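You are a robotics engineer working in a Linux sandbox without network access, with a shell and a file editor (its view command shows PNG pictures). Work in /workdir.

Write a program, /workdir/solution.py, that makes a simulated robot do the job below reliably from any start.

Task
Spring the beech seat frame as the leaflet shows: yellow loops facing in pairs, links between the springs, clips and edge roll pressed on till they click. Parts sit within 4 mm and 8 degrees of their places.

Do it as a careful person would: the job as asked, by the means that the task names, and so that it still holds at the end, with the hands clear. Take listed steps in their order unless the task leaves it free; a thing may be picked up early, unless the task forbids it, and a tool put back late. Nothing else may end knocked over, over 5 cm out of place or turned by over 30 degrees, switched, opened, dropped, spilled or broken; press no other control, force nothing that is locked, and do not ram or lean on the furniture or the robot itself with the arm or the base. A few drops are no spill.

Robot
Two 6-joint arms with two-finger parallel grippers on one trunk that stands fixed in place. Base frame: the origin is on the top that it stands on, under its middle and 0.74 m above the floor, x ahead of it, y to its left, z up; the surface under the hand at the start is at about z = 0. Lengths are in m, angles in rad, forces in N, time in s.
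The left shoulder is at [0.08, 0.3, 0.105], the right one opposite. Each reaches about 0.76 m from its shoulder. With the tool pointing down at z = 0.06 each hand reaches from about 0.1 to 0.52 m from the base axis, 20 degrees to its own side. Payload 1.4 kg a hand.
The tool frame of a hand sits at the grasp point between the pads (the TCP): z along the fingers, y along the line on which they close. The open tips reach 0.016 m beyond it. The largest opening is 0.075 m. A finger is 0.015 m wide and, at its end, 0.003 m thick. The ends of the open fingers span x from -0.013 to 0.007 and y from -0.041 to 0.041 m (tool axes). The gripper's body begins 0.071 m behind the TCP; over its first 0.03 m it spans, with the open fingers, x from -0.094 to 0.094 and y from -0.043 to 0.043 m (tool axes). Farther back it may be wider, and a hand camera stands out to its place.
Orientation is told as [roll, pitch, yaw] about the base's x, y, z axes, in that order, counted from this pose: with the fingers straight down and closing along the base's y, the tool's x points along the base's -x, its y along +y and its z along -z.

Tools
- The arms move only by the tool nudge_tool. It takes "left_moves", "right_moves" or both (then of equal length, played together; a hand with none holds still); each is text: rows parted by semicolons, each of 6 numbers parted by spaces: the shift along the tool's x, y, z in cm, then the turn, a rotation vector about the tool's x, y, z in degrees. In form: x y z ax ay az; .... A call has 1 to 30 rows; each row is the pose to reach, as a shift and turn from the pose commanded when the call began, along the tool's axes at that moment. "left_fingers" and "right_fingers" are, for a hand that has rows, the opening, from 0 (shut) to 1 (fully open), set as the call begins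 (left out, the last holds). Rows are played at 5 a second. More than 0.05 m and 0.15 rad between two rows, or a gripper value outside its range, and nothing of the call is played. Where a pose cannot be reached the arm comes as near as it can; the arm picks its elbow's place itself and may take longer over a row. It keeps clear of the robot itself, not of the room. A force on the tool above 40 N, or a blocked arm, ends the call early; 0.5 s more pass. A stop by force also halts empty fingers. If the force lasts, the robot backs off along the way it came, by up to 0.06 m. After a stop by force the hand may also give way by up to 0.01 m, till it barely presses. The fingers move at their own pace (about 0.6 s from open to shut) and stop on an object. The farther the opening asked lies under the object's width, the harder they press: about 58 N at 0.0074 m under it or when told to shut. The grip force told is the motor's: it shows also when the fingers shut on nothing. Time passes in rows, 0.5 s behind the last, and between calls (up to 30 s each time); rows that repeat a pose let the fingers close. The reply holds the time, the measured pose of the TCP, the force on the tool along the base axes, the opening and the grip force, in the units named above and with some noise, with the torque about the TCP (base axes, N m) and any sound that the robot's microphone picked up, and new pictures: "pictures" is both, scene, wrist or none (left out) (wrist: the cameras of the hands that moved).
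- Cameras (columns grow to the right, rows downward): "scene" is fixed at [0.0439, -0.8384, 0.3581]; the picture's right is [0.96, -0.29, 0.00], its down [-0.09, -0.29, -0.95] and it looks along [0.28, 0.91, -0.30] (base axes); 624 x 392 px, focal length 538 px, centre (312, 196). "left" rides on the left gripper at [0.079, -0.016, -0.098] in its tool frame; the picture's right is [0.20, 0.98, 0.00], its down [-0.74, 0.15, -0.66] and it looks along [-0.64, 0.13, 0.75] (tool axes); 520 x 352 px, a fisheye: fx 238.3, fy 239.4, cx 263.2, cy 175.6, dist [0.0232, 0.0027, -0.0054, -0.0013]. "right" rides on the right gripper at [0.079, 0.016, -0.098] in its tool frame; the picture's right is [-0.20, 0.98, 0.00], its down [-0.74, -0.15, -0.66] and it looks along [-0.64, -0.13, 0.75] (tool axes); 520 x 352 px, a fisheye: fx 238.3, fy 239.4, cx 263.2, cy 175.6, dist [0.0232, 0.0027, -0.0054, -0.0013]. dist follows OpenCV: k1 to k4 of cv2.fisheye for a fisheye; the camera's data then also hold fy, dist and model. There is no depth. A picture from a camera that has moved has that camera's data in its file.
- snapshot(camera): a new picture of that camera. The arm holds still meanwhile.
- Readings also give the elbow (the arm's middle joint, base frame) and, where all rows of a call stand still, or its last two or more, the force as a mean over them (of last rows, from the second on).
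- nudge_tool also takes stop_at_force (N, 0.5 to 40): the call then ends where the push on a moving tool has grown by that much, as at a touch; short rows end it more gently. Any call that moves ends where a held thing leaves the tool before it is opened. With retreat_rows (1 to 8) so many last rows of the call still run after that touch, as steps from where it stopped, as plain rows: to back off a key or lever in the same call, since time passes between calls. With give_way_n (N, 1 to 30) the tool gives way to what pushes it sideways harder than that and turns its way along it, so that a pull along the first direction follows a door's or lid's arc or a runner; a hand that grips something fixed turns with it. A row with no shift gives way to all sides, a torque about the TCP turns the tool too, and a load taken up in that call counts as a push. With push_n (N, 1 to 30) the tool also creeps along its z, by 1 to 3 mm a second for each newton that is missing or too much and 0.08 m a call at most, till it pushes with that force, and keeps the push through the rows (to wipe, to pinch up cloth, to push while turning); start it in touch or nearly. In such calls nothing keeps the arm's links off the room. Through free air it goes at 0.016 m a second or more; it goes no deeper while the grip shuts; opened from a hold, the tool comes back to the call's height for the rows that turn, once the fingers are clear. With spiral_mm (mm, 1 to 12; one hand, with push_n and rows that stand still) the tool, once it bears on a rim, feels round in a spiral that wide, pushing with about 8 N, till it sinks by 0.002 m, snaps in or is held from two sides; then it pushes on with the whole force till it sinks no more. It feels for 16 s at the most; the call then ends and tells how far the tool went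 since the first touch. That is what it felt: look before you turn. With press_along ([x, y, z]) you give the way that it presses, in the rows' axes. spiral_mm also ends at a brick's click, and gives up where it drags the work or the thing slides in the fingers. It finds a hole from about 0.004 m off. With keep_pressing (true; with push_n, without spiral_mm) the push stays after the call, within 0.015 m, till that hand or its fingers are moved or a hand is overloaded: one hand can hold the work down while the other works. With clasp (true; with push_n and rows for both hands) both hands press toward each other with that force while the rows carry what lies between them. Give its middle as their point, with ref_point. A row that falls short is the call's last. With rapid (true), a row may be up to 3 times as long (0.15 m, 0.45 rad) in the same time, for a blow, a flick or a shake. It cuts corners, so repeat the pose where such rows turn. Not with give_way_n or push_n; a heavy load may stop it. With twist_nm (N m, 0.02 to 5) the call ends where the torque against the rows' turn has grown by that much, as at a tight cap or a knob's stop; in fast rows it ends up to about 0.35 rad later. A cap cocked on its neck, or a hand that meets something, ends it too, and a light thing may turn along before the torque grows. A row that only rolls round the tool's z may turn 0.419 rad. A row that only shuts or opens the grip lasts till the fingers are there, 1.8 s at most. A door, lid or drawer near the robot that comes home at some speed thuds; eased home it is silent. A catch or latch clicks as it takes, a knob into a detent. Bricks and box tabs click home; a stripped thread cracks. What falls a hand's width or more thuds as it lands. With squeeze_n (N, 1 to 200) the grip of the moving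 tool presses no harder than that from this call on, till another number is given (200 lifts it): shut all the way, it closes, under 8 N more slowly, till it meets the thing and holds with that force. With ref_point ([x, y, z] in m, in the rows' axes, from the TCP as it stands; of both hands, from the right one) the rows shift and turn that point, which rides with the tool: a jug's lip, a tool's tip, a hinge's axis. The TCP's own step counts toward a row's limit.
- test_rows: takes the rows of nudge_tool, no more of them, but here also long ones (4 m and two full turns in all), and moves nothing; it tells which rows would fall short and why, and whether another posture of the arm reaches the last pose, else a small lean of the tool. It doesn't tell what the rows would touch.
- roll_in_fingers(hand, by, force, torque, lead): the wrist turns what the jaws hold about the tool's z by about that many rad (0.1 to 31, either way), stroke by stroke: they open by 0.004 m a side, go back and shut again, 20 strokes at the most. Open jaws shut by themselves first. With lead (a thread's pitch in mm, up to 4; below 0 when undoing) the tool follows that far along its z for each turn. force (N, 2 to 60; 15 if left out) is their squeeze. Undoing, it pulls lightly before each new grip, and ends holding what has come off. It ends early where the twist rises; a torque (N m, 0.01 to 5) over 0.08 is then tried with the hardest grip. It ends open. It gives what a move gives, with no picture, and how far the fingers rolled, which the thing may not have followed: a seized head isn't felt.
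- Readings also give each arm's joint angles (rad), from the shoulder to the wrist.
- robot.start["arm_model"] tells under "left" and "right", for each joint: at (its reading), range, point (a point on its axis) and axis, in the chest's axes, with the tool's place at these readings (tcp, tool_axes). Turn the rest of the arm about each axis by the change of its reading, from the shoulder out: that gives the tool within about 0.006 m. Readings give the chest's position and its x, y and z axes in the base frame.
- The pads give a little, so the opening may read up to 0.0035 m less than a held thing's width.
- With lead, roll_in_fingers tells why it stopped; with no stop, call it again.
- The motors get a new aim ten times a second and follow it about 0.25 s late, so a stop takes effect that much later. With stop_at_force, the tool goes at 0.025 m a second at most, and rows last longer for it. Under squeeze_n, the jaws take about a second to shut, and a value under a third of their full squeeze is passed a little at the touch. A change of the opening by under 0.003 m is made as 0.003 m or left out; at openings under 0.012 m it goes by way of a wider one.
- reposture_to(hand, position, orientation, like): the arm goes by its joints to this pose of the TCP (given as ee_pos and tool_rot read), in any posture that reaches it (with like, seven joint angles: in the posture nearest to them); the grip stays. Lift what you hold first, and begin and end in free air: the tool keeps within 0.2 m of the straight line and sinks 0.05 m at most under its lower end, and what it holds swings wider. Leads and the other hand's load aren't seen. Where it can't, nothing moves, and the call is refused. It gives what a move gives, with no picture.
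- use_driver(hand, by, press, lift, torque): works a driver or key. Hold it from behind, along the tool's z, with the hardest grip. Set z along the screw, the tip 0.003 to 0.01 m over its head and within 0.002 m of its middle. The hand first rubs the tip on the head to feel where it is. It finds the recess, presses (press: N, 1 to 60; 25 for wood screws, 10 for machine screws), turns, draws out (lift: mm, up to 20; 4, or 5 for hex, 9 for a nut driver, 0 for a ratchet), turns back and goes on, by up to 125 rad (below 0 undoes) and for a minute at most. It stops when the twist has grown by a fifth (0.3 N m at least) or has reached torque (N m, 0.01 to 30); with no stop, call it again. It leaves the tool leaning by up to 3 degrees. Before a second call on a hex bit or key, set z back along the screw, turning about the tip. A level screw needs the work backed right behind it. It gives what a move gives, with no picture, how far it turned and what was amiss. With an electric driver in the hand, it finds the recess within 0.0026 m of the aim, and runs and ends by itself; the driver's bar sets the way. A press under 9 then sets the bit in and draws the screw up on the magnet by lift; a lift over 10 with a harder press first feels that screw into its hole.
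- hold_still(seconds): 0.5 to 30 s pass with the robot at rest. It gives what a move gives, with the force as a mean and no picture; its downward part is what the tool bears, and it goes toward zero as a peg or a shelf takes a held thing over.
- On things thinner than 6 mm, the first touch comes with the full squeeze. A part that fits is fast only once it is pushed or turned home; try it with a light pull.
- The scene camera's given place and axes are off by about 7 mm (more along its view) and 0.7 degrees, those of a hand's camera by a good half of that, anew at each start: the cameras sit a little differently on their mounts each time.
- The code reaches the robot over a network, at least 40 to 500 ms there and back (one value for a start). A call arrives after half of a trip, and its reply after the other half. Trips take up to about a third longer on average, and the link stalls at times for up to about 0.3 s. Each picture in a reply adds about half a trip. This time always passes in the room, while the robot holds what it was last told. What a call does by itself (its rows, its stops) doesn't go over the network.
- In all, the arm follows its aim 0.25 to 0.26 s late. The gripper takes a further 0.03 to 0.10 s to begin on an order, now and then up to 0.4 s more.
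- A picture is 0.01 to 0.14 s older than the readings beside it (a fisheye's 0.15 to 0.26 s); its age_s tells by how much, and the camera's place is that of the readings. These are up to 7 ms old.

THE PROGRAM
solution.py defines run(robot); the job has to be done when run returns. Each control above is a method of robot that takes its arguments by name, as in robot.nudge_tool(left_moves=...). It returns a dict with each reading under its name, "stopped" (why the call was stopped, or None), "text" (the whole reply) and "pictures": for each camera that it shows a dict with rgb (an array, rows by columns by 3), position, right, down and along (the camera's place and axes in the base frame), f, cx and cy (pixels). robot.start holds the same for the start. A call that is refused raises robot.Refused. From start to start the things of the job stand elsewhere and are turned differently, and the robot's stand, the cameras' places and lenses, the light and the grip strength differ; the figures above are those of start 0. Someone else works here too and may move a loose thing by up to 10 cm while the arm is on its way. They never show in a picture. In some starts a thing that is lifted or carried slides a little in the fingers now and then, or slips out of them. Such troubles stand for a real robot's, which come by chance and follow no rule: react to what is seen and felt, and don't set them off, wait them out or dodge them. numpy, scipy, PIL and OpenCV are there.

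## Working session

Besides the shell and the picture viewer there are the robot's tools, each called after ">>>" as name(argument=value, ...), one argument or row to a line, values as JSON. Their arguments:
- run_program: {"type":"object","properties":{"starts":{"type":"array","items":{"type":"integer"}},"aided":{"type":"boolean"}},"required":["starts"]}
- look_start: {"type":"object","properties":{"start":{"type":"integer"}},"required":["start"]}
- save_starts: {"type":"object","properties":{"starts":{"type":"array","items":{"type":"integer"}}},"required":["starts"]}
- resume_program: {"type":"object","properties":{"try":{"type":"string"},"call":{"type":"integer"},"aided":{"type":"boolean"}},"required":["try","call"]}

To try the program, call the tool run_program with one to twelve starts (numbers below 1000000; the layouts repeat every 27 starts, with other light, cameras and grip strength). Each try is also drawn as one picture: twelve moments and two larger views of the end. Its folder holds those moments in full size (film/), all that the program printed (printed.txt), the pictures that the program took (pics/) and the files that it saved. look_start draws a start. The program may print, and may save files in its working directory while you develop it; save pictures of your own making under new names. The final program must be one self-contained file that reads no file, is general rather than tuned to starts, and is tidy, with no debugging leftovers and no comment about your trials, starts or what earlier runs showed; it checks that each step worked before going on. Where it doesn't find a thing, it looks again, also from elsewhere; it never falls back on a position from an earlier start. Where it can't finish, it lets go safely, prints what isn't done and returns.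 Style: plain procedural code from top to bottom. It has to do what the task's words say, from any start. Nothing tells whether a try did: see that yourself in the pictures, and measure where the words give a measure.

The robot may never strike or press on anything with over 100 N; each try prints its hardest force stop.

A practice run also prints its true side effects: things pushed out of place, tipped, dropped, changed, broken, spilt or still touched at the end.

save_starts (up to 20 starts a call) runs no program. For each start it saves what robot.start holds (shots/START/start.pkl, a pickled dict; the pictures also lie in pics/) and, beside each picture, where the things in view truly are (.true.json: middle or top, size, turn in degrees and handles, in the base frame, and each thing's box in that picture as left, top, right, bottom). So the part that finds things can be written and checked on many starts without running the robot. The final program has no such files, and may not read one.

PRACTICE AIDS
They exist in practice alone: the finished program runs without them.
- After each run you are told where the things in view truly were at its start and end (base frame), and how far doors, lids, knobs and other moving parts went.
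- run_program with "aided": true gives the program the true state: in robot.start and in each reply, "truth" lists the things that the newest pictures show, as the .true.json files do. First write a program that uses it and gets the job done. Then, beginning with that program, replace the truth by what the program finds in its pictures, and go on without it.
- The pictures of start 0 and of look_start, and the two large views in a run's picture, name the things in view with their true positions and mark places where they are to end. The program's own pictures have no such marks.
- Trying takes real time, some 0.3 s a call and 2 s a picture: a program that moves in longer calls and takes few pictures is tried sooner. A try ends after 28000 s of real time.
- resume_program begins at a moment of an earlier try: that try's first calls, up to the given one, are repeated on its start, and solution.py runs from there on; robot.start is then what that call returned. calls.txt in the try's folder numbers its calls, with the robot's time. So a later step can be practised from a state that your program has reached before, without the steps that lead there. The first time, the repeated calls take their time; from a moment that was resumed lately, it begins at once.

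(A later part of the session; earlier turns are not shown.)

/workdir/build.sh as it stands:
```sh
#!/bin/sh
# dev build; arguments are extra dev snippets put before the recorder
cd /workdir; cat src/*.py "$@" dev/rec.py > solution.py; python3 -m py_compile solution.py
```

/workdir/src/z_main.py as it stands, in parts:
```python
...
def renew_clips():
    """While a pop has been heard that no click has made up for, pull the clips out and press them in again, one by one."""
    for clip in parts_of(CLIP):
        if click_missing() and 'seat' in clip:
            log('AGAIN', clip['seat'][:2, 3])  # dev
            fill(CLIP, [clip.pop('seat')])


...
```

```bash
cd /workdir && cat src/f_move.py src/g_world.py
```

```text
# ---------------------------------------------------------------- moving

SESSION = dict(clicks=0)
SHAKE = np.array([5, 13, -10, 8, 8, 7]) * 1e-3  # how far friction holds each joint behind its aim
FADE = (2, 1.7, 1.4, 1.2, 1, 0.8, 0.6, 0)
STIFFNESS = np.array([80, 80, 80, 10, 10, 10])
CARRY = 0.125


def read_pose(reply, side):
    pose = shift(*reply[side + '_ee_pos'])
    pose[:3, :3] = Rotation.from_euler('xyz', reply[side + '_tool_rot']).as_matrix()
    return pose @ TOOL_DOWN


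def listen(reply):
    """Keep count of the parts that have been heard to snap in and not to pop out again."""
    sounds = str(reply.get('heard', ''))
    SESSION['clicks'] += sounds.count('snap') - sounds.count('pop')
    return reply


def note(reply):
    SESSION['reply'] = listen(reply)
    for side, arm in ARMS.items():
        arm.update(q=inverse(side, read_pose(reply, side)), width=reply[side + '_grip_width'])
    return reply


def tool_now(side):
    return true_tool(side, ARMS[side]['q'])


def anchor(side):
    """Order the present posture outright, so that the arm's aim is known again."""
    pose = forward(side, ARMS[side]['q']) @ TOOL_DOWN
    try:
        reply = SESSION['robot'].reposture_to(hand=side, position=list(pose[:3, 3]), like=SESSION['reply'][side + '_joint angles'],
                                              orientation=list(Rotation.from_matrix(pose[:3, :3]).as_euler('xyz')))
    except SESSION['robot'].Refused:
        return
    ARMS[side].update(command=ARMS[side]['q'], adrift=False)
    note(reply)


def rows_needed(poses, step):
    steps = np.array([to_vector(inv(a) @ b) for a, b in zip(poses, poses[1:])])
    return max(1, int(np.ceil(len(steps) * max(length(steps[:, :3]).max(), length(steps[:, 3:]).max() / 3) / step)))


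def play(side, commands, opening=None, **options):
    """Send joint aims as rows; False where the robot cut the move short."""
    arm, rows = ARMS[side], []
    for before, after in zip([arm['command'], *commands], commands):
        count = rows_needed([forward(side, q) for q in np.linspace(before, after, 3)], 0.047)
        rows += list(np.linspace(before, after, count + 1)[1:])
    if opening is not None:
        options[side + '_fingers'] = opening / 0.075
    for part in np.array_split(rows, (len(rows) + 29) // 30):
        start = inv(forward(side, arm['command']))
        moves = [to_vector(start @ forward(side, q)) * np.repeat([100, 180 / np.pi], 3) for q in part]
        options[side + '_moves'] = '; '.join(' '.join(f'{number:.4f}' for number in move) for move in moves)
        try:
            reply = note(SESSION['robot'].nudge_tool(**options))
        except SESSION['robot'].Refused:
            return False
        arm['command'] = part[-1]
        if reply['stopped'] or 'out of reach' in reply['text']:
            arm.update(command=arm['q'], adrift=True)
            return False
    return True


def follow(side, path, shaken, fade=FADE, **options):
    """Run through postures. The aims of the last ones swing to and fro, and then ever less, which frees the joints from friction."""
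    sizes = np.r_[np.zeros(len(path) - shaken), np.full(shaken, 2), fade]
    swings = np.outer(sizes * (-1.0) ** np.arange(len(sizes), 0, -1), SHAKE)
    aims = np.array([*path, *[path[-1]] * len(fade)]) - ARMS[side]['sag'] + swings
    return play(side, np.clip(aims, JOINT_LOW, JOINT_HIGH), **options)


def straight(side, start, goal, step):
    """Postures along a straight line."""
    change, count = to_vector(inv(start) @ goal), rows_needed([start, goal], step)
    return list(joints_for(side, np.array([start @ from_vector(change * (k + 1) / count) for k in range(count)])))


def slide(side, *goals, step=0.004, **options):
    """Move the tool exactly along straight lines."""
    path = [q for start, goal in zip([tool_now(side), *goals], goals) for q in straight(side, start, goal, step)]
    return follow(side, path, len(path), **options)


def lift(side, height=HOVER):
    return slide(side, shift(z=height) @ tool_now(side), step=0.007, fade=(0,))


def learn_sag(side, goal):
    """Take part of the miss at a pose in free air for the arm's sag."""
    ARMS[side]['sag'] = np.clip(ARMS[side]['sag'] + 0.35 * (ARMS[side]['q'] - joints_for(side, goal)), -0.008, 0.008)


def to_polar(side, pose):
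    """Heading, radius and height about the arm's base, then the tool's roll, pitch and yaw from that heading."""
    x, y = pose[:2, 3] - BASE[side][:2]
    roll, pitch, yaw = Rotation.from_matrix((pose @ TOOL_DOWN)[:3, :3]).as_euler('xyz')
    return np.array([np.arctan2(y, x), np.hypot(x, y), pose[2, 3], roll, pitch, wrap(yaw - np.arctan2(y, x))])


def from_polar(side, polar):
    heading, radius, height, roll, pitch, yaw = polar
    return flat(*BASE[side][:2], heading) @ flat(radius, 0, yaw, height) @ turn(1, pitch) @ turn(0, roll) @ TOOL_DOWN


def posture_near(side, polar, bend):
    """Joint readings for a polar pose, drawn in as far as it takes to keep the elbow bent."""
    for less in np.arange(0, 0.3, 0.005):
        q = joints_for(side, from_polar(side, polar - less * np.eye(6)[1]))
        if q[2] > ELBOW_BEND + bend:
            break
    low, high = joint_range(side)
    return np.clip(q, low + 0.03, high - 0.03)


def swing(side, ends, height, radii):
    """Postures between two polar poses, leg by leg: rise, draw in, swing round, reach out and come down."""
    high = [np.r_[end[:2], max(end[2], height), end[3:]] for end in ends]
    drawn = [np.r_[end[0], np.clip(end[1], *radii), end[2:]] for end in high] * int(length((ends[0] - ends[1])[[0, 5]]) > 0.15)
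    corners = [(polar, 0.22) for polar in (ends[0], high[0], high[1], ends[1])]
    corners[2:2] = [(polar, 0.6) for polar in drawn]
    legs = []
    for before, after in zip(corners, corners[1:]):
        count = rows_needed([from_polar(side, polar) for polar in np.linspace(before[0], after[0], 5)], 0.04 if legs else 0.025)
        steps = [np.linspace(*pair, count + 1)[1:] for pair in zip(before, after)]
        legs.append([posture_near(side, polar, bend) for polar, bend in zip(*steps)])
    return legs


def clearest_swing(side, goal):
    """The plainest way to a pose on which the hand and its load keep clear of everything."""
    held = held_by(side)
    heights = np.maximum(heights_without(held), WORLD['unknown'])
    points = np.r_[HAND, finger_points(0.05), apply(held['pose'], footprint(held['shape'], 0.012)) if held else HAND]
    ends, ways = [to_polar(side, tool_now(side)), to_polar(side, goal)], []
    for height in (CARRY, CARRY + 0.06, CARRY + 0.13):
        for radii in ((0.22, 0.33), (0.4, 0.46), (0.18, 0.2)):
            legs = swing(side, ends, height, radii)
            room = clearance(heights, np.array([true_tool(side, q) for leg in legs[1:-1] for q in leg]), points)
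            ways.append((np.sum(ramp(room, 0.025, -0.03) - 3 * np.minimum(room, 0)) + 0.2 * len(ways), legs))
            if room.min() > 0.025:
                log('swing', len(ways)) if len(ways) > 1 else None  # dev
                return legs
    log('swing tight', np.round([way[0] for way in ways], 1))  # dev
    return min(ways, key=lambda way: way[0])[1]


def travel(side, goal, exact=False, **options):
    """Go to a pose over the top of everything; False where the robot cut the move short."""
    legs = clearest_swing(side, goal)
    if ARMS[side]['adrift']:
        if not follow(side, legs.pop(0), 0, (0,)):
            return False
        anchor(side)
    return follow(side, [q for leg in legs for q in leg], 0, FADE if exact else (0,), **options)


def set_fingers(side, opening):
    """Move the fingers while the arm's aim stays as it is."""
    command = ARMS[side]['command']
    if not play(side, [command] * 5, opening) and not SESSION['reply']['stopped']:
        ARMS[side]['command'] = command


def park(side):
    if to_polar(side, tool_now(side))[0] * MIRROR[side] > -0.8:
        travel(side, from_polar(side, (-MIRROR[side], 0.22, 0.16, 0, 0, 0)))


def take_turn(side):
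    """Get the other arm out of this one's way."""
    park(SIDES[1 - SIDES.index(side)])


def pushing(side, q, point):
    """How far the joints' aims must lead for the hand to push down on a point with one newton."""
    wrench = np.r_[-UP, np.cross(point - true_tool(side, q)[:3, 3], -UP)]
    return jacobian(side, q).T @ wrench / STIFFNESS


def look(side):
    picture, arm = listen(SESSION['robot'].snapshot(camera=side))['pictures'][side], ARMS[side]
    arm['q'] = inverse(side, camera_pose(picture) @ inv(arm['nominal']))
    view = aim(dict(make_view(picture, None), side=side, q=arm['q']))
    view['blind'] = blind_spot(view, view['tool'], arm['width'])
    return view


# ---------------------------------------------------------------- finding things

# A part has a shape and a pose on what it rests on: the table, the board, the frame, or the 'left' or 'right' hand.
PARTS = []
WORLD = dict(board=None, unknown=np.zeros(MAP_POINTS.shape[:2]))
WIDE, NARROW = (12, 9, 6, 4, 3, 2, 2), (5, 3, 2, 2)
LYING = (0.005, 0.005, 0.002, 0.006, 0.006, 0.06)


def base_pose(rest):
    return tool_now(rest) if rest in SIDES else frame_pose() if rest == 'frame' else WORLD['board'] if rest == 'board' else np.eye(4)


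def where(part):
    return base_pose(part['rest']) @ part['pose']


def parts_of(shape):
    return [part for part in PARTS if part['shape'] is shape]


def loose(shape):
    return [part for part in parts_of(shape) if part['rest'] == 'table']


def unseated(shape):
    return [part for part in parts_of(shape) if 'seat' not in part]


def held_by(side):
    return next((part for part in PARTS if part['rest'] == side), None)


def add_part(shape, pose, rest, sure=False, fallen=False):
    grasps = grasps_of(shape)
    PARTS.append(dict(shape=shape, pose=pose, rest=rest, sure=sure, fallen=fallen, grasps=grasps, shunned=np.zeros((2, len(grasps)))))
    return PARTS[-1]


def forget(part):
    PARTS[:] = [other for other in PARTS if other is not part]


def things(*left_out):
    """Shapes and poses of the parts."""
    return [(part['shape'], where(part)) for part in PARTS if not any(part is other for other in left_out)]


def heights_without(*parts):
    fixtures = [(FRAME, frame_pose())] + [(BOARD, WORLD['board'])] * (WORLD['board'] is not None)
    return relief(fixtures + things(*parts))


def level(pose):
    return flat(*pose[:2, 3], yaw_of(pose))


def lying_like(pose, former):
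    """The place and heading of one pose with the height and attitude of another."""
    return level(pose) @ inv(level(former)) @ former


def apart(a, b):
    return length(a[:2, 3] - b[:2, 3])


def find_mount(side, picture):
    """Where the camera sits on the hand, from the open fingers in its picture."""
    nominal = inv(read_pose(SESSION['reply'], side)) @ camera_pose(picture)
    view = make_view(picture, nominal)
    view['blind'] = blank(view)
    view['blind'][245:] = 1
    found = fit([view], finger_shape(ARMS[side]['width']), np.eye(4), [0.004] * 6, reaches=(16, *WIDE), about=nominal)
    log('mount', side, round(found['share'], 2), to_vector(found['pose']) * 1e3)  # dev
    ARMS[side].update(nominal=nominal, mount=inv(found['pose']) @ nominal)


def fit_frame(view, guess, reaches=WIDE):
    return fit([view], FRAME, guess, [0.012] * 3 + [0.04] * 3, things(), reaches, about=view['camera'])


def worth(found):
    return found['seen'] * found['share'] ** 2


def hunt_frame(view):
    """Fits of the frame wherever this view shows something like it, either way round."""
    matches = [best_match(view, FRAME, spot) for spot in spots(view, FRAME)]
    return [fit_frame(view, pose @ flip) for pose, score in matches if score > 0.15 for flip in (np.eye(4), flat(0, -0.02, np.pi))]


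def sight_frame(view):
    """The frame's pose as this view shows it, or None. The arm's errors are learnt from it as well."""
    found = max((fit_frame(aim(view), frame_pose(), reaches) for reaches in (NARROW, WIDE)), key=worth)
    if found['share'] < 0.8:
        others = [other for other in hunt_frame(view) if abs(wrap(yaw_of(other['pose']) - BELIEF['mean'][-1])) < 1.0]
        found = max([found] + others, key=worth)
    if found['share'] < 0.63 or found['seen'] < 40:
        log('no frame', round(found['share'], 2), found['seen'])  # dev
        return None
    if not learn(view, found):
        if found['seen'] < 120 or found['share'] < 0.7:
            return None
        doubt_frame(0.05, 0.2)
        if not learn(view, found):
            doubt_arm(view['side'])
            if not learn(view, found):
                return None
    return fit([aim(view)], FRAME, frame_pose(), [0.0007] * 3 + [0.003] * 3, things(), NARROW, about=view['camera'])['pose']


def in_front(view, pose):
    """The frame, if it may hide some of a thing at this pose."""
    return [(FRAME, frame_pose())] * int(apart(view['camera'], frame_pose()) < apart(pose, frame_pose()))


def sightings(view, shape):
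    """Fits of all things of a shape that lie on the table beside the frame in this view, the best first."""
    finds = []
    for spot in spots(view, shape):
        pose, score = best_match(view, shape, spot)
        if score > 0.45 and np.any(np.abs((inv(frame_pose()) @ pose)[:2, 3] + (0, 0.01)) > (0.16, 0.15)):
            found = fit([view], shape, pose, LYING, in_front(view, pose), NARROW)
            finds += [dict(found, merit=score * found['share'], view=view)] * int(found['share'] > 0.55)
    finds.sort(key=lambda found: -found['merit'])
    return [found for k, found in enumerate(finds) if all(apart(found['pose'], better['pose']) > 0.022 for better in finds[:k])]


def nearest_alike(shape, pose, former):
    return min(alike(shape, pose), key=lambda pose: abs(yaw_of(inv(former) @ pose)))


def note_parts(views, shape):
    """Match the loose parts of a shape in these views with the known ones, or add them; True once all are known.

    A part's place counts as sure once it has been seen from close by.
    """
    matched = []
    for found in sorted([found for view in views for found in sightings(view, shape)], key=lambda found: -found['merit']):
        pose, camera = level(found['pose']), found['view']['camera']
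        near = [part for part in loose(shape) if apart(part['pose'], pose) < 0.045 and (id(part), id(camera)) not in matched]
        if not near and len(parts_of(shape)) < shape['count']:
            log('  found', shape['name'], to_vector(pose)[[0, 1, 5]].round(3), round(found['merit'], 2))  # dev
            near = [add_part(shape, pose, 'table')]
        if near:
            part = min(near, key=lambda part: apart(part['pose'], pose))
            matched.append((id(part), id(camera)))
            if len(views) == 1 and not part['fallen'] and apart(camera, pose) < 1.6 * camera[2, 3] and found['share'] > 0.7:
                log('  sure', shape['name'], to_vector(pose)[[0, 1, 5]].round(3), round(apart(pose, part['pose']) * 1e3), round(found['merit'], 2), round(found['share'], 2))  # dev
                part.update(pose=nearest_alike(shape, pose, part['pose']), sure=True)
    return len(parts_of(shape)) == shape['count']


def place_board(views):
    """Note where these views show the board with the clips; False where they don't."""
    finds = [found for view in views for found in sightings(view, BOARD)]
    if finds:
        pose = level(max(finds, key=lambda found: found['merit'])['pose'])
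        log('  found board', to_vector(pose)[[0, 1, 5]].round(3))  # dev
        for slot in SLOTS if WORLD['board'] is None else ():
            add_part(CLIP, slot, 'board')
        WORLD['board'] = nearest_alike(BOARD, pose, pose if WORLD['board'] is None else WORLD['board'])
    return bool(finds)


def bulk(shape):
    """What is sure to show of a shape; a clip's pins may be sunk in holes."""
    return dict(CLIP, pieces=CLIP['pieces'][:1]) if shape is CLIP else shape


def track(view, shape, guess):
    """The pose of a thing on the table where this view shows it near a guess, else None."""
    found = fit([view], shape, guess, (0.0007, *LYING[1:]) if shape is ROLL else LYING, reaches=WIDE[1:], about=level(guess))
    log('track', shape['name'], round(float(found['share']), 2), int(found['seen']), round(apart(found['pose'], guess) * 1e3))  # dev
    return found['pose'] if found['share'] > (0.45 if found['seen'] > 220 else 0.6) and found['seen'] > 25 else None


def sight_base(rest, view):
    """The pose of the frame or of the board as a view shows it, or None."""
    if rest == 'frame':
        return sight_frame(view)
    bodies = [(apply(clip['pose'], CLIP['pieces'][0]), 'white') for clip in PARTS if clip['rest'] == 'board']
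    pose = track(view, dict(BOARD, details=bodies), WORLD['board'])
    WORLD['board'] = WORLD['board'] if pose is None else level(pose)
    return pose


def fallen_poses(views, shape):
    """For patches of a shape's colour that are no known part, each way it might lie there: its score and pose, the best first."""
    views = [dict(view, blind=1 - clear_pixels(view, [thing for thing in things() if thing[0] is shape])) for view in views]
    ground, finds = heights_without(*PARTS), []
    for view, lying, top in product(views, shape['lies'], (0, BOARD_TOP, FRAME_TOP)):
        for spot in patches(view, shape['colour'], top + lying['middle'], 0.0002) if top >= lying['sunk'] else ():
            if length(spot - view['camera'][:2, 3]) < 0.3 and np.abs(height_under(ground, ring(*spot, 0, 0.006)) - top).min() < 0.001:
                pose = max((flat(*spot, yaw, top) for yaw in np.arange(24) * np.pi / 12), key=lambda pose: overlap(view, lying, pose))
                fits = [fit([other], lying, pose, (*LYING[:5], 0.15), reaches=WIDE[2:]) for other in views]
                scores = [overlap(other, lying, found['pose']) + found['share'] for other, found in zip(views, fits)]
                finds.append((np.mean(scores) / 2, shift(z=top) @ level(fits[np.argmax(scores)]['pose']) @ lying['lie']))
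    return sorted(finds, key=lambda find: -find[0])


def note_fallen(view, shape):
    """Where this view hints at a part that has fallen, look at it from two sides and note how it lies; True once all are known."""
    for hinted, hint in fallen_poses([view], shape)[:1]:
        if hinted > 0.45:
            views = list(islice(look_around(level(hint) @ turn(2, RANDOM.uniform(-0.5, 0.5))), 2))
            for score, pose in fallen_poses(views, shape)[:1]:
                log('FALLEN', shape['name'], round(hinted, 2), round(score, 2), pose[:3, 3], pose[2, :3].round(), round(yaw_of(pose), 2))  # dev
                if score > 0.55:
                    add_part(shape, pose, 'table', True, True)
    return len(parts_of(shape)) >= shape['count']


def refit(part, view, base):
    """The pose of a part on the frame or on the board, which this view shows at the pose 'base'; None where it isn't seen."""
    shape, on_board = part['shape'], part['rest'] == 'board'
    spread = [0.0005] * 3 + [0.01] * 3 if on_board else [0.003, 0.003, 0.002] + [0.03] * 3
    found = fit([view], bulk(shape), base @ part['pose'], spread, reaches=NARROW)
    if found['share'] < 0.45:
        log('NOT THERE', shape['name'], round(found['share'], 2), found['expected'])  # dev
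        if shape is CLIP:
            if 'seat' not in part and found['expected'] > 20:
                part.update(pose=where(part), rest='table', sure=False, fallen=True)
            return None
        found = fit([view], shape, base @ part['pose'], [0.006] * 3 + [0.15] * 3, reaches=(20, 16, *WIDE))
        if found['share'] < 0.65 or found['seen'] < 30:
            return None
    log('relocate', round(found['share'], 2), found['seen'], (to_vector(inv(base @ part['pose']) @ found['pose']) * 1e3).round(1))  # dev
    if not on_board:
        part['pose'] = inv(base) @ found['pose']
    return found['pose']


def relocate(part, view):
    """A resting part's pose as a close view shows it. Where it doesn't, None; a frame or board that has gone is then searched for."""
    if part['rest'] == 'table':
        pose = track(view, bulk(part['shape']) if part['pose'][2, 2] > 0.7 else part['shape'], part['pose'])
        part.update(sure=pose is not None, pose=part['pose'] if pose is None else lying_like(pose, part['pose']))
        return pose
    base = sight_base(part['rest'], view)
    if base is None:
        find_base(part['rest'])
        return None
    return refit(part, view, base)


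def vantage(side, point, roll):
    """A tool pose from which the camera has a point well in view."""
    yaw = np.arctan2(*(point - BASE[side][:2])[::-1]) + roll
    polar = to_polar(side, flat(*point, yaw, CARRY) @ shift(-0.09) @ TOOL_DOWN)
    return from_polar(side, np.r_[polar[0], np.clip(polar[1], 0.2, 0.4), polar[2:5], np.clip(polar[5], -1.8, 1.8)])


def look_around(pose):
    """Views of a place from two sides, then of the rest of the table, nearest places first."""
    grid = [flat(x, y, 0) for x in (0.25, 0.5) for y in np.linspace(-0.6, 0.6, 7)]
    for k, place in enumerate([pose, pose @ turn(2, np.pi / 2)] + sorted(grid, key=lambda place: apart(place, pose))):
        side = SIDES[int(place[1, 3] < 0)]
        heading = np.arctan2(*(place[:2, 3] - BASE[side][:2])[::-1])
        tool = vantage(side, place[:2, 3], wrap(yaw_of(place) + np.pi / 2 - heading, np.pi) if k < 2 else 0)
        if k == 0 or clearance(WORLD['unknown'], tool, np.r_[HAND, finger_points(0.075)]) > 0:
            take_turn(side)
            travel(side, tool, True, opening=None if held_by(side) else 0.075)
            yield look(side)


def search(shape, near, fallen=False):
    """Look for missing parts of a shape until all are found. Clips and links that have fallen may lie any way up."""
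    log('SEARCH', shape['name'], near[:2, 3], fallen)  # dev
    for view in look_around(level(near)):
        if note_fallen(view, shape) if shape is CLIP or shape is LINK and fallen else note_parts([view], shape):
            return


def find_base(rest):
    """Look for the frame or the board until a view shows it: that view and its pose there, or None."""
    log('FIND', rest)  # dev
    for view in look_around(frame_pose() if base_pose(rest) is None else base_pose(rest)):
        base = None if base_pose(rest) is None else sight_base(rest, view)
        if base is None and rest == 'board' and place_board([view]):
            base = sight_base(rest, view)
        if base is not None:
            return view, base
    return None


def make_sure(shape):
    """Look from close by at those loose parts of a shape whose places aren't sure; one that isn't there is searched for."""
    for _ in range(2 * shape['count']):
        part = next((part for part in loose(shape) if not part['sure']), None)
        if part is None:
            return
        for view in () if part['fallen'] else islice(look_around(part['pose']), 2):
            note_parts([view], shape)
            if part['sure']:
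                break
        else:
            forget(part)
            search(shape, part['pose'], part['fallen'])


def survey():
    """Views of the whole table from high up, taken by the two hands in turn."""
    tour = [(55, -90), (0, -90), (-45, -90), (-40, 0), (30, 0)]
    views = []
    for k in range(len(tour)):
        for side, first in zip(SIDES, (0, 2)):
            heading, roll = -MIRROR[side] * np.radians(tour[(first + k) % len(tour)])
            radius, height, lean = (0.25, 0.43, 0.38) if roll else (0.17, 0.37, 0)
            wrist = flat(*BASE[side][:2], heading) @ shift(radius, 0, height) @ turn(1, -0.38) @ turn(2, roll) @ turn(1, lean)
            travel(side, wrist @ TOOL_DOWN @ shift(*WRIST_TO_TCP), opening=0.075)
            views.append(look(side))
    return views


def calibrate(views):
    """Find the frame and learn both arms' errors from it; the views gain some close ones. False where there is no frame."""
    finds, more = [found for view in views for found in hunt_frame(view)], look_around(shift(0.35))
    while not any(found['share'] > 0.7 and found['seen'] > 150 for found in finds):
        view = next(more, None)
        if view is None:
            return False
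        views.append(view)
        finds = hunt_frame(view)
    pose = max(finds, key=worth)['pose']
    BELIEF['mean'][-3:] = *pose[:2, 3], yaw_of(pose)
    for view in views:
        sight_frame(view)
    for side in SIDES:
        take_turn(side)
        for roll in (-1.3, 0, 1.3):
            travel(side, vantage(side, frame_pose()[:2, 3], roll))
            views.append(look(side))
            sight_frame(views[-1])
    return True


def map_obstacles(views):
    """Take whatever the views show to be neither bare table nor a known thing for an obstacle, the higher the wider it is.

    A margin round the robot's columns counts as one, too.
    """
    bare = np.max([overhead(view, 'table', 0) for view in views], axis=0) > 0
    known = cv2.dilate(heights_without(), np.ones((15, 15), np.uint8)) > 0
    depth = CELL * (cv2.distanceTransform((~(bare | known)).astype(np.uint8), cv2.DIST_L2, 3) - 2)
    columns = np.any([length(MAP_POINTS - BASE[side][:2]) < 0.075 for side in SIDES], axis=0)
    WORLD['unknown'] = np.clip(1.7 * depth, 0.17 * columns, 0.6)


def get_bearings():
    """Note the frame, the parts and what else rises from the table; False where the frame or the board isn't to be found."""
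    views = survey()
    map_obstacles(views)
    if not calibrate(views):
        return False
    views = [aim(view) for view in views]
    for shape in (SPRING, LINK, ROLL):
        note_parts(views, shape)
    place_board(views)
    map_obstacles(views)
    return WORLD['board'] is not None or find_base('board') is not None
```

```bash
cd /workdir && cat tmp/fakeall.sh && ./build.sh && (time python3 dev/fake.py 3 pop:6:1) 2>&1 | tail -8; grep -n "RSS\|AGAIN\|NOT HOME\|Not done" /tmp/fake/3/log.txt | tail
```

```text
#!/bin/sh
cd /workdir; echo "$@" | tr ' ' '\n' | OMP_NUM_THREADS=1 xargs -P2 -I{} sh -c 'python3 dev/fake.py {} 2>&1 | tr "\n" "|" | cut -c1-250; echo " $(grep -E -o "DRAW|STUCK|SEARCH [a-z]*|AGAIN|FAILED|SKEW|REOPENED|NOT HOME" /tmp/fake/{}/log.txt | sort | uniq -c | tr -s " " | tr "\n" ",")"' | paste - - 
                    ~~~~~~~~~~~~~~~~~~~~~~~~~~~~~~~^^^^^^^^^^^
IndexError: list index out of range

layout 3 in place 4 of 17; picks 6 calls 127 pics 41 sim 294 s, cpu 17 s

real	0m17.921s
user	0m17.946s
sys	0m0.216s
2:[0] RSS ['129060', '52592']
33:[40] RSS ['219044', '121684']
71:[80] RSS ['219044', '123804']
91:[120] RSS ['219044', '112852']
```

```bash
cd /workdir && grep -n "pop" dev/fake.py; (python3 dev/fake.py 3 pop:10:1 2>&1 | tail -4; grep -n "RSS\|AGAIN\|NOT HOME\|Not done" /tmp/fake/3/log.txt | tail -30) & (python3 dev/fake.py 5 pop:15:3 2>&1 | tail -4;  grep -n "AGAIN\|NOT HOME\|Not done" /tmp/fake/5/log.txt | tail) ; wait
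```

```text
98:                        else: held['pin']=None; heard='pop' if held.get('home') else heard; held['home']=False
113:                if e[0]=='pop' and int(e[1])<=s.picks and not held:
114:                    EV.remove(e); p=[p for p in P if p.get('home')][int(e[2])]; p.update(home=False,pose=shift(z=.002)@p['pose']); heard='pop'; print('event',e)
event ['pop', '10', '1']
layout 3 in place 17 of 17; picks 20 calls 387 pics 97 sim 914 s, cpu 46 s
2:[0] RSS ['128856', '52416']
33:[40] RSS ['219560', '123216']
71:[80] RSS ['219560', '132840']
91:[120] RSS ['219560', '121884']
135:[160] RSS ['219560', '121892']
167:[200] RSS ['219560', '121988']
177:[207] NOT HOME
205:[240] RSS ['219560', '122252']
235:[280] RSS ['219560', '122440']
267:[320] RSS ['219560', '122752']
303:[360] RSS ['219560', '123044']
event ['pop', '15', '3']
layout 5 in place 17 of 17; picks 24 calls 465 pics 106 sim 1076 s, cpu 50 s
259:[315] AGAIN [-0.093  -0.1103]
275:[329] AGAIN [ 0.093  -0.1103]
290:[345] AGAIN [ 0.031  -0.1103]
306:[361] AGAIN [0.093  0.1103]
321:[377] AGAIN [-0.031   0.1103]
```

```bash
cd /workdir && sed -n 160,200p /tmp/fake/3/log.txt | cut -c1-170; sed -n 85,125p dev/fake.py
```

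```text
[188] swing 2
[193] track board 1.0 435 1
[193] relocate 1.0 52 [-0.1  0.1  0.1  1.1 -0.7  0.3]
[195] GRIP clip right off [-0.  0. -0. -0. -0. -0.] width 0.031
[199] learn right chi 0.4 share 0.99 379
[199] held (0.81, 30, [0.3, 0.0, -0.2, -0.3, 5.1, 0.4])
[199] ALIGN depth -32.2 [ 0.1 -0.4 46.2  4.3  0.2 -1.7] [0. 0.]
[200] RSS ['219560', '121988']
[201] learn right chi 0.9 share 1.00 328
[201] held (0.92, 34, [0.2, 0.0, -0.2, 0.1, 4.5, -0.1])
[201] ALIGN depth 7.9 [ 0.2  0.   6.1 -1.9 -0.3  0.8] [0. 0.]
[203] TEXT ['heard: snap'] None
[203] PRESS 22 None z 50.7
[204] EASED [0, 0, 0] z 50.7
[205] TEXT ['heard: pop'] None
[207] learn right chi 0.2 share 1.00 349
[207] relocate 0.92 47 [-0.2 -0.   2.3  8.   1.5 -0.8]
[207] NOT HOME
[207] ===== clip right cost 0.4 True width 0.016 lean 15 at [-0.  0.] [ 0.462 -0.068 -0.018] [0.093  0.1103] 
[212] learn right chi 2.4 share 1.00 316
[212] relocate 0.92 48 [-0.1 -0.1  0.8 -0.1 -6.9  4.4]
[214] GRIP clip right off [-0. -0.  0. -0. -0. -0.] width 0.015
[217] learn right chi 2.3 share 0.99 342
[217] held (1.0, 34, [0.4, 0.1, 0.2, 1.0, 5.1, -0.1])
[217] ALIGN depth -31.4 [-0.3 -0.2 45.4 -2.1  6.6 -0.1] [0. 0.]
[219] learn right chi 1.1 share 1.00 248
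[219] held (0.79, 22, [0.5, 0.1, 0.2, -0.3, 6.2, 0.4])
[219] ALIGN depth 7.7 [-0.   0.1  6.3  1.5  0.8 -0. ] [0. 0.]
[221] TEXT ['heard: snap'] None
[221] PRESS 22 None z 53.0
[222] EASED [0, 0, 0] z 53.0
[224] ===== clip right cost 1.7 True width 0.032 lean 25 at [0. 0.] [ 0.243 -0.332  2.775] [0.031  0.1103] 
[228] track board 0.95 398 0
[228] relocate 1.0 57 [ 0.1  0.2  0.1 -1.3 -0.3  0.3]
[230] GRIP clip right off [-0. -0. -0.  0.  0.  0.] width 0.031
[233] learn right chi 0.6 share 1.00 283
[233] held (0.57, 33, [0.2, 0.1, -0.0, -0.3, -1.9, 0.2])
[233] ALIGN depth -31.7 [ 0.5 -0.2 45.7 -1.2 -1.1  1.2] [0. 0.]
[235] learn right chi 0.4 share 0.99 221
[235] held (0.74, 31, [0.2, 0.1, -0.0, -0.7, -3.5, 0.9])
[235] ALIGN depth 7.7 [-0.1  0.1  6.3 -1.3 -0.3 -0.6] [0. 0.]
            for a,b in zip(Q,Q[1:]):
                v=to_vector(inv(a)@b); assert length(v[:3])<=0.05 and length(v[3:])<=0.15,v
                W[h]=s.cmd[h]=c0@b
                if getattr(s,'fr',None) and s.fr[0]==h: W['frame']=level(W[h]@s.fr[1])
                if _margin(inverse(h,W[h]))<-0.19: print('LIMIT',h,s.n,inverse(h,W[h]))
                if held and len(rows)>8:
                    if not hasattr(s,'H') or s.H[0]!=(s.picks,): s.H=((s.picks,),relief([(FRAME,W['frame']),(BOARD,W['board'])]+[(p['shape'],at(p)) for p in P if p is not held]))
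                    c=clearance(s.H[1],at(held),footprint(held['shape'],0)); v2=to_vector(inv(c0@a)@W[h]); mv=length((c0@a)[:2,3]-W[h][:2,3])
                    if c<0 and mv>0.015: print('SCRAPE',held['shape']['name'],s.n,round(c,3),W[h][:3,3].round(2))
                if held:
                    y,e=s.seat(held)
                    if held.get('pin') is not None:
                        if at(held)[2,3]<held['pin'][2,3]+0.014: y=held['pin']
                        else: held['pin']=None; heard='pop' if held.get('home') else heard; held['home']=False
                    if y is not None and (at(held)[2,3]<y[2,3]-0.003 or held.get('pin') is not None):
                        if at(held)[2,3]<y[2,3]-.012 and not held.get('home') and held['shape']['clicks']: held['home']=True; heard='snap'
                        held['pin']=y; W[h]=(W['frame']@y)@inv(held['pose'])
                    for e in EV:
                        if e[0] in('drop','slip') and int(e[1])==s.picks and W[h][2,3]>0.1:
                            EV.remove(e); print('event',e,held['shape']['name'])
                            if e[0]=='slip': held['pose']=PAD@from_vector([.002,0,.003,0,.1,0])@inv(PAD)@held['pose']
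                            else: s.free(held,True); held=None; s.w[h]=0; stopped='lost'; break
                    if stopped: break
                for p in P:
                    if not held and p['on']=='frame' and p['shape']['clicks'] and not p.get('home') and s.w[h]<.01:
                        tip=apply(inv(at(p))@W[h],np.array([0,0,.016]))
                        if abs(tip[1])<.01 and abs(tip[0])<np.concatenate(p['shape']['pieces'])[:,0].max() and tip[2]<0: p.update(home=True,pose=shift(z=-.004)@p['pose']); heard='snap'
            for e in EV:
                if e[0]=='pop' and int(e[1])<=s.picks and not held:
                    EV.remove(e); p=[p for p in P if p.get('home')][int(e[2])]; p.update(home=False,pose=shift(z=.002)@p['pose']); heard='pop'; print('event',e)
                if e[0]=='move' and int(e[2])<=s.picks and not held and W[h][2,3]>0.1:
                    EV.remove(e); print('event',e); D=flat(*np.array(e[3:6],float))
                    if e[1] in W: W[e[1]]=shift(*D[:3,3])@W[e[1]]@turn(2,yaw_of(D))
                    else:
                        p=[p for p in P if p['shape']['name'].endswith(e[1]) and p['on']=='table'][-1]; p['pose']=shift(*D[:3,3])@p['pose']@turn(2,yaw_of(D))
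        return s.reply(heard,stopped)
t=time.time(); r=R(); g['run'](r)
ok=sum(p['on']=='frame' and (p.get('home') or not p['shape']['clicks']) for p in P)
print('layout',lay,'in place',ok,'of 17; picks',r.picks,'calls',r.n,'pics',r.pics,'sim %.0f s, cpu %.0f s'%(r.t,time.time()-t))
```

```bash
cd /workdir
cp -r src tmp/src_v9; time sh tmp/fakeall.sh 0 6 7 9 16 18 20 22 24 26
```

```text
layout 0 in place 17 of 17; picks 18 calls 365 pics 90 sim 851 s, cpu 41 s|	 
layout 6 in place 17 of 17; picks 20 calls 393 pics 96 sim 929 s, cpu 47 s|	  1 DRAW,
layout 7 in place 17 of 17; picks 20 calls 384 pics 93 sim 906 s, cpu 44 s|	 
layout 9 in place 17 of 17; picks 18 calls 344 pics 90 sim 787 s, cpu 41 s|	 
layout 18 in place 17 of 17; picks 18 calls 363 pics 90 sim 850 s, cpu 42 s|	 
layout 16 in place 17 of 17; picks 24 calls 449 pics 106 sim 1058 s, cpu 55 s|	  1 SKEW,
layout 20 in place 17 of 17; picks 19 calls 383 pics 92 sim 923 s, cpu 42 s|	 
layout 22 in place 17 of 17; picks 18 calls 370 pics 90 sim 881 s, cpu 39 s|	 
layout 24 in place 17 of 17; picks 18 calls 360 pics 91 sim 845 s, cpu 39 s|	 
layout 26 in place 17 of 17; picks 20 calls 387 pics 94 sim 928 s, cpu 44 s|	 
real	3m45.264s
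user	7m12.376s
sys	0m3.011s
```

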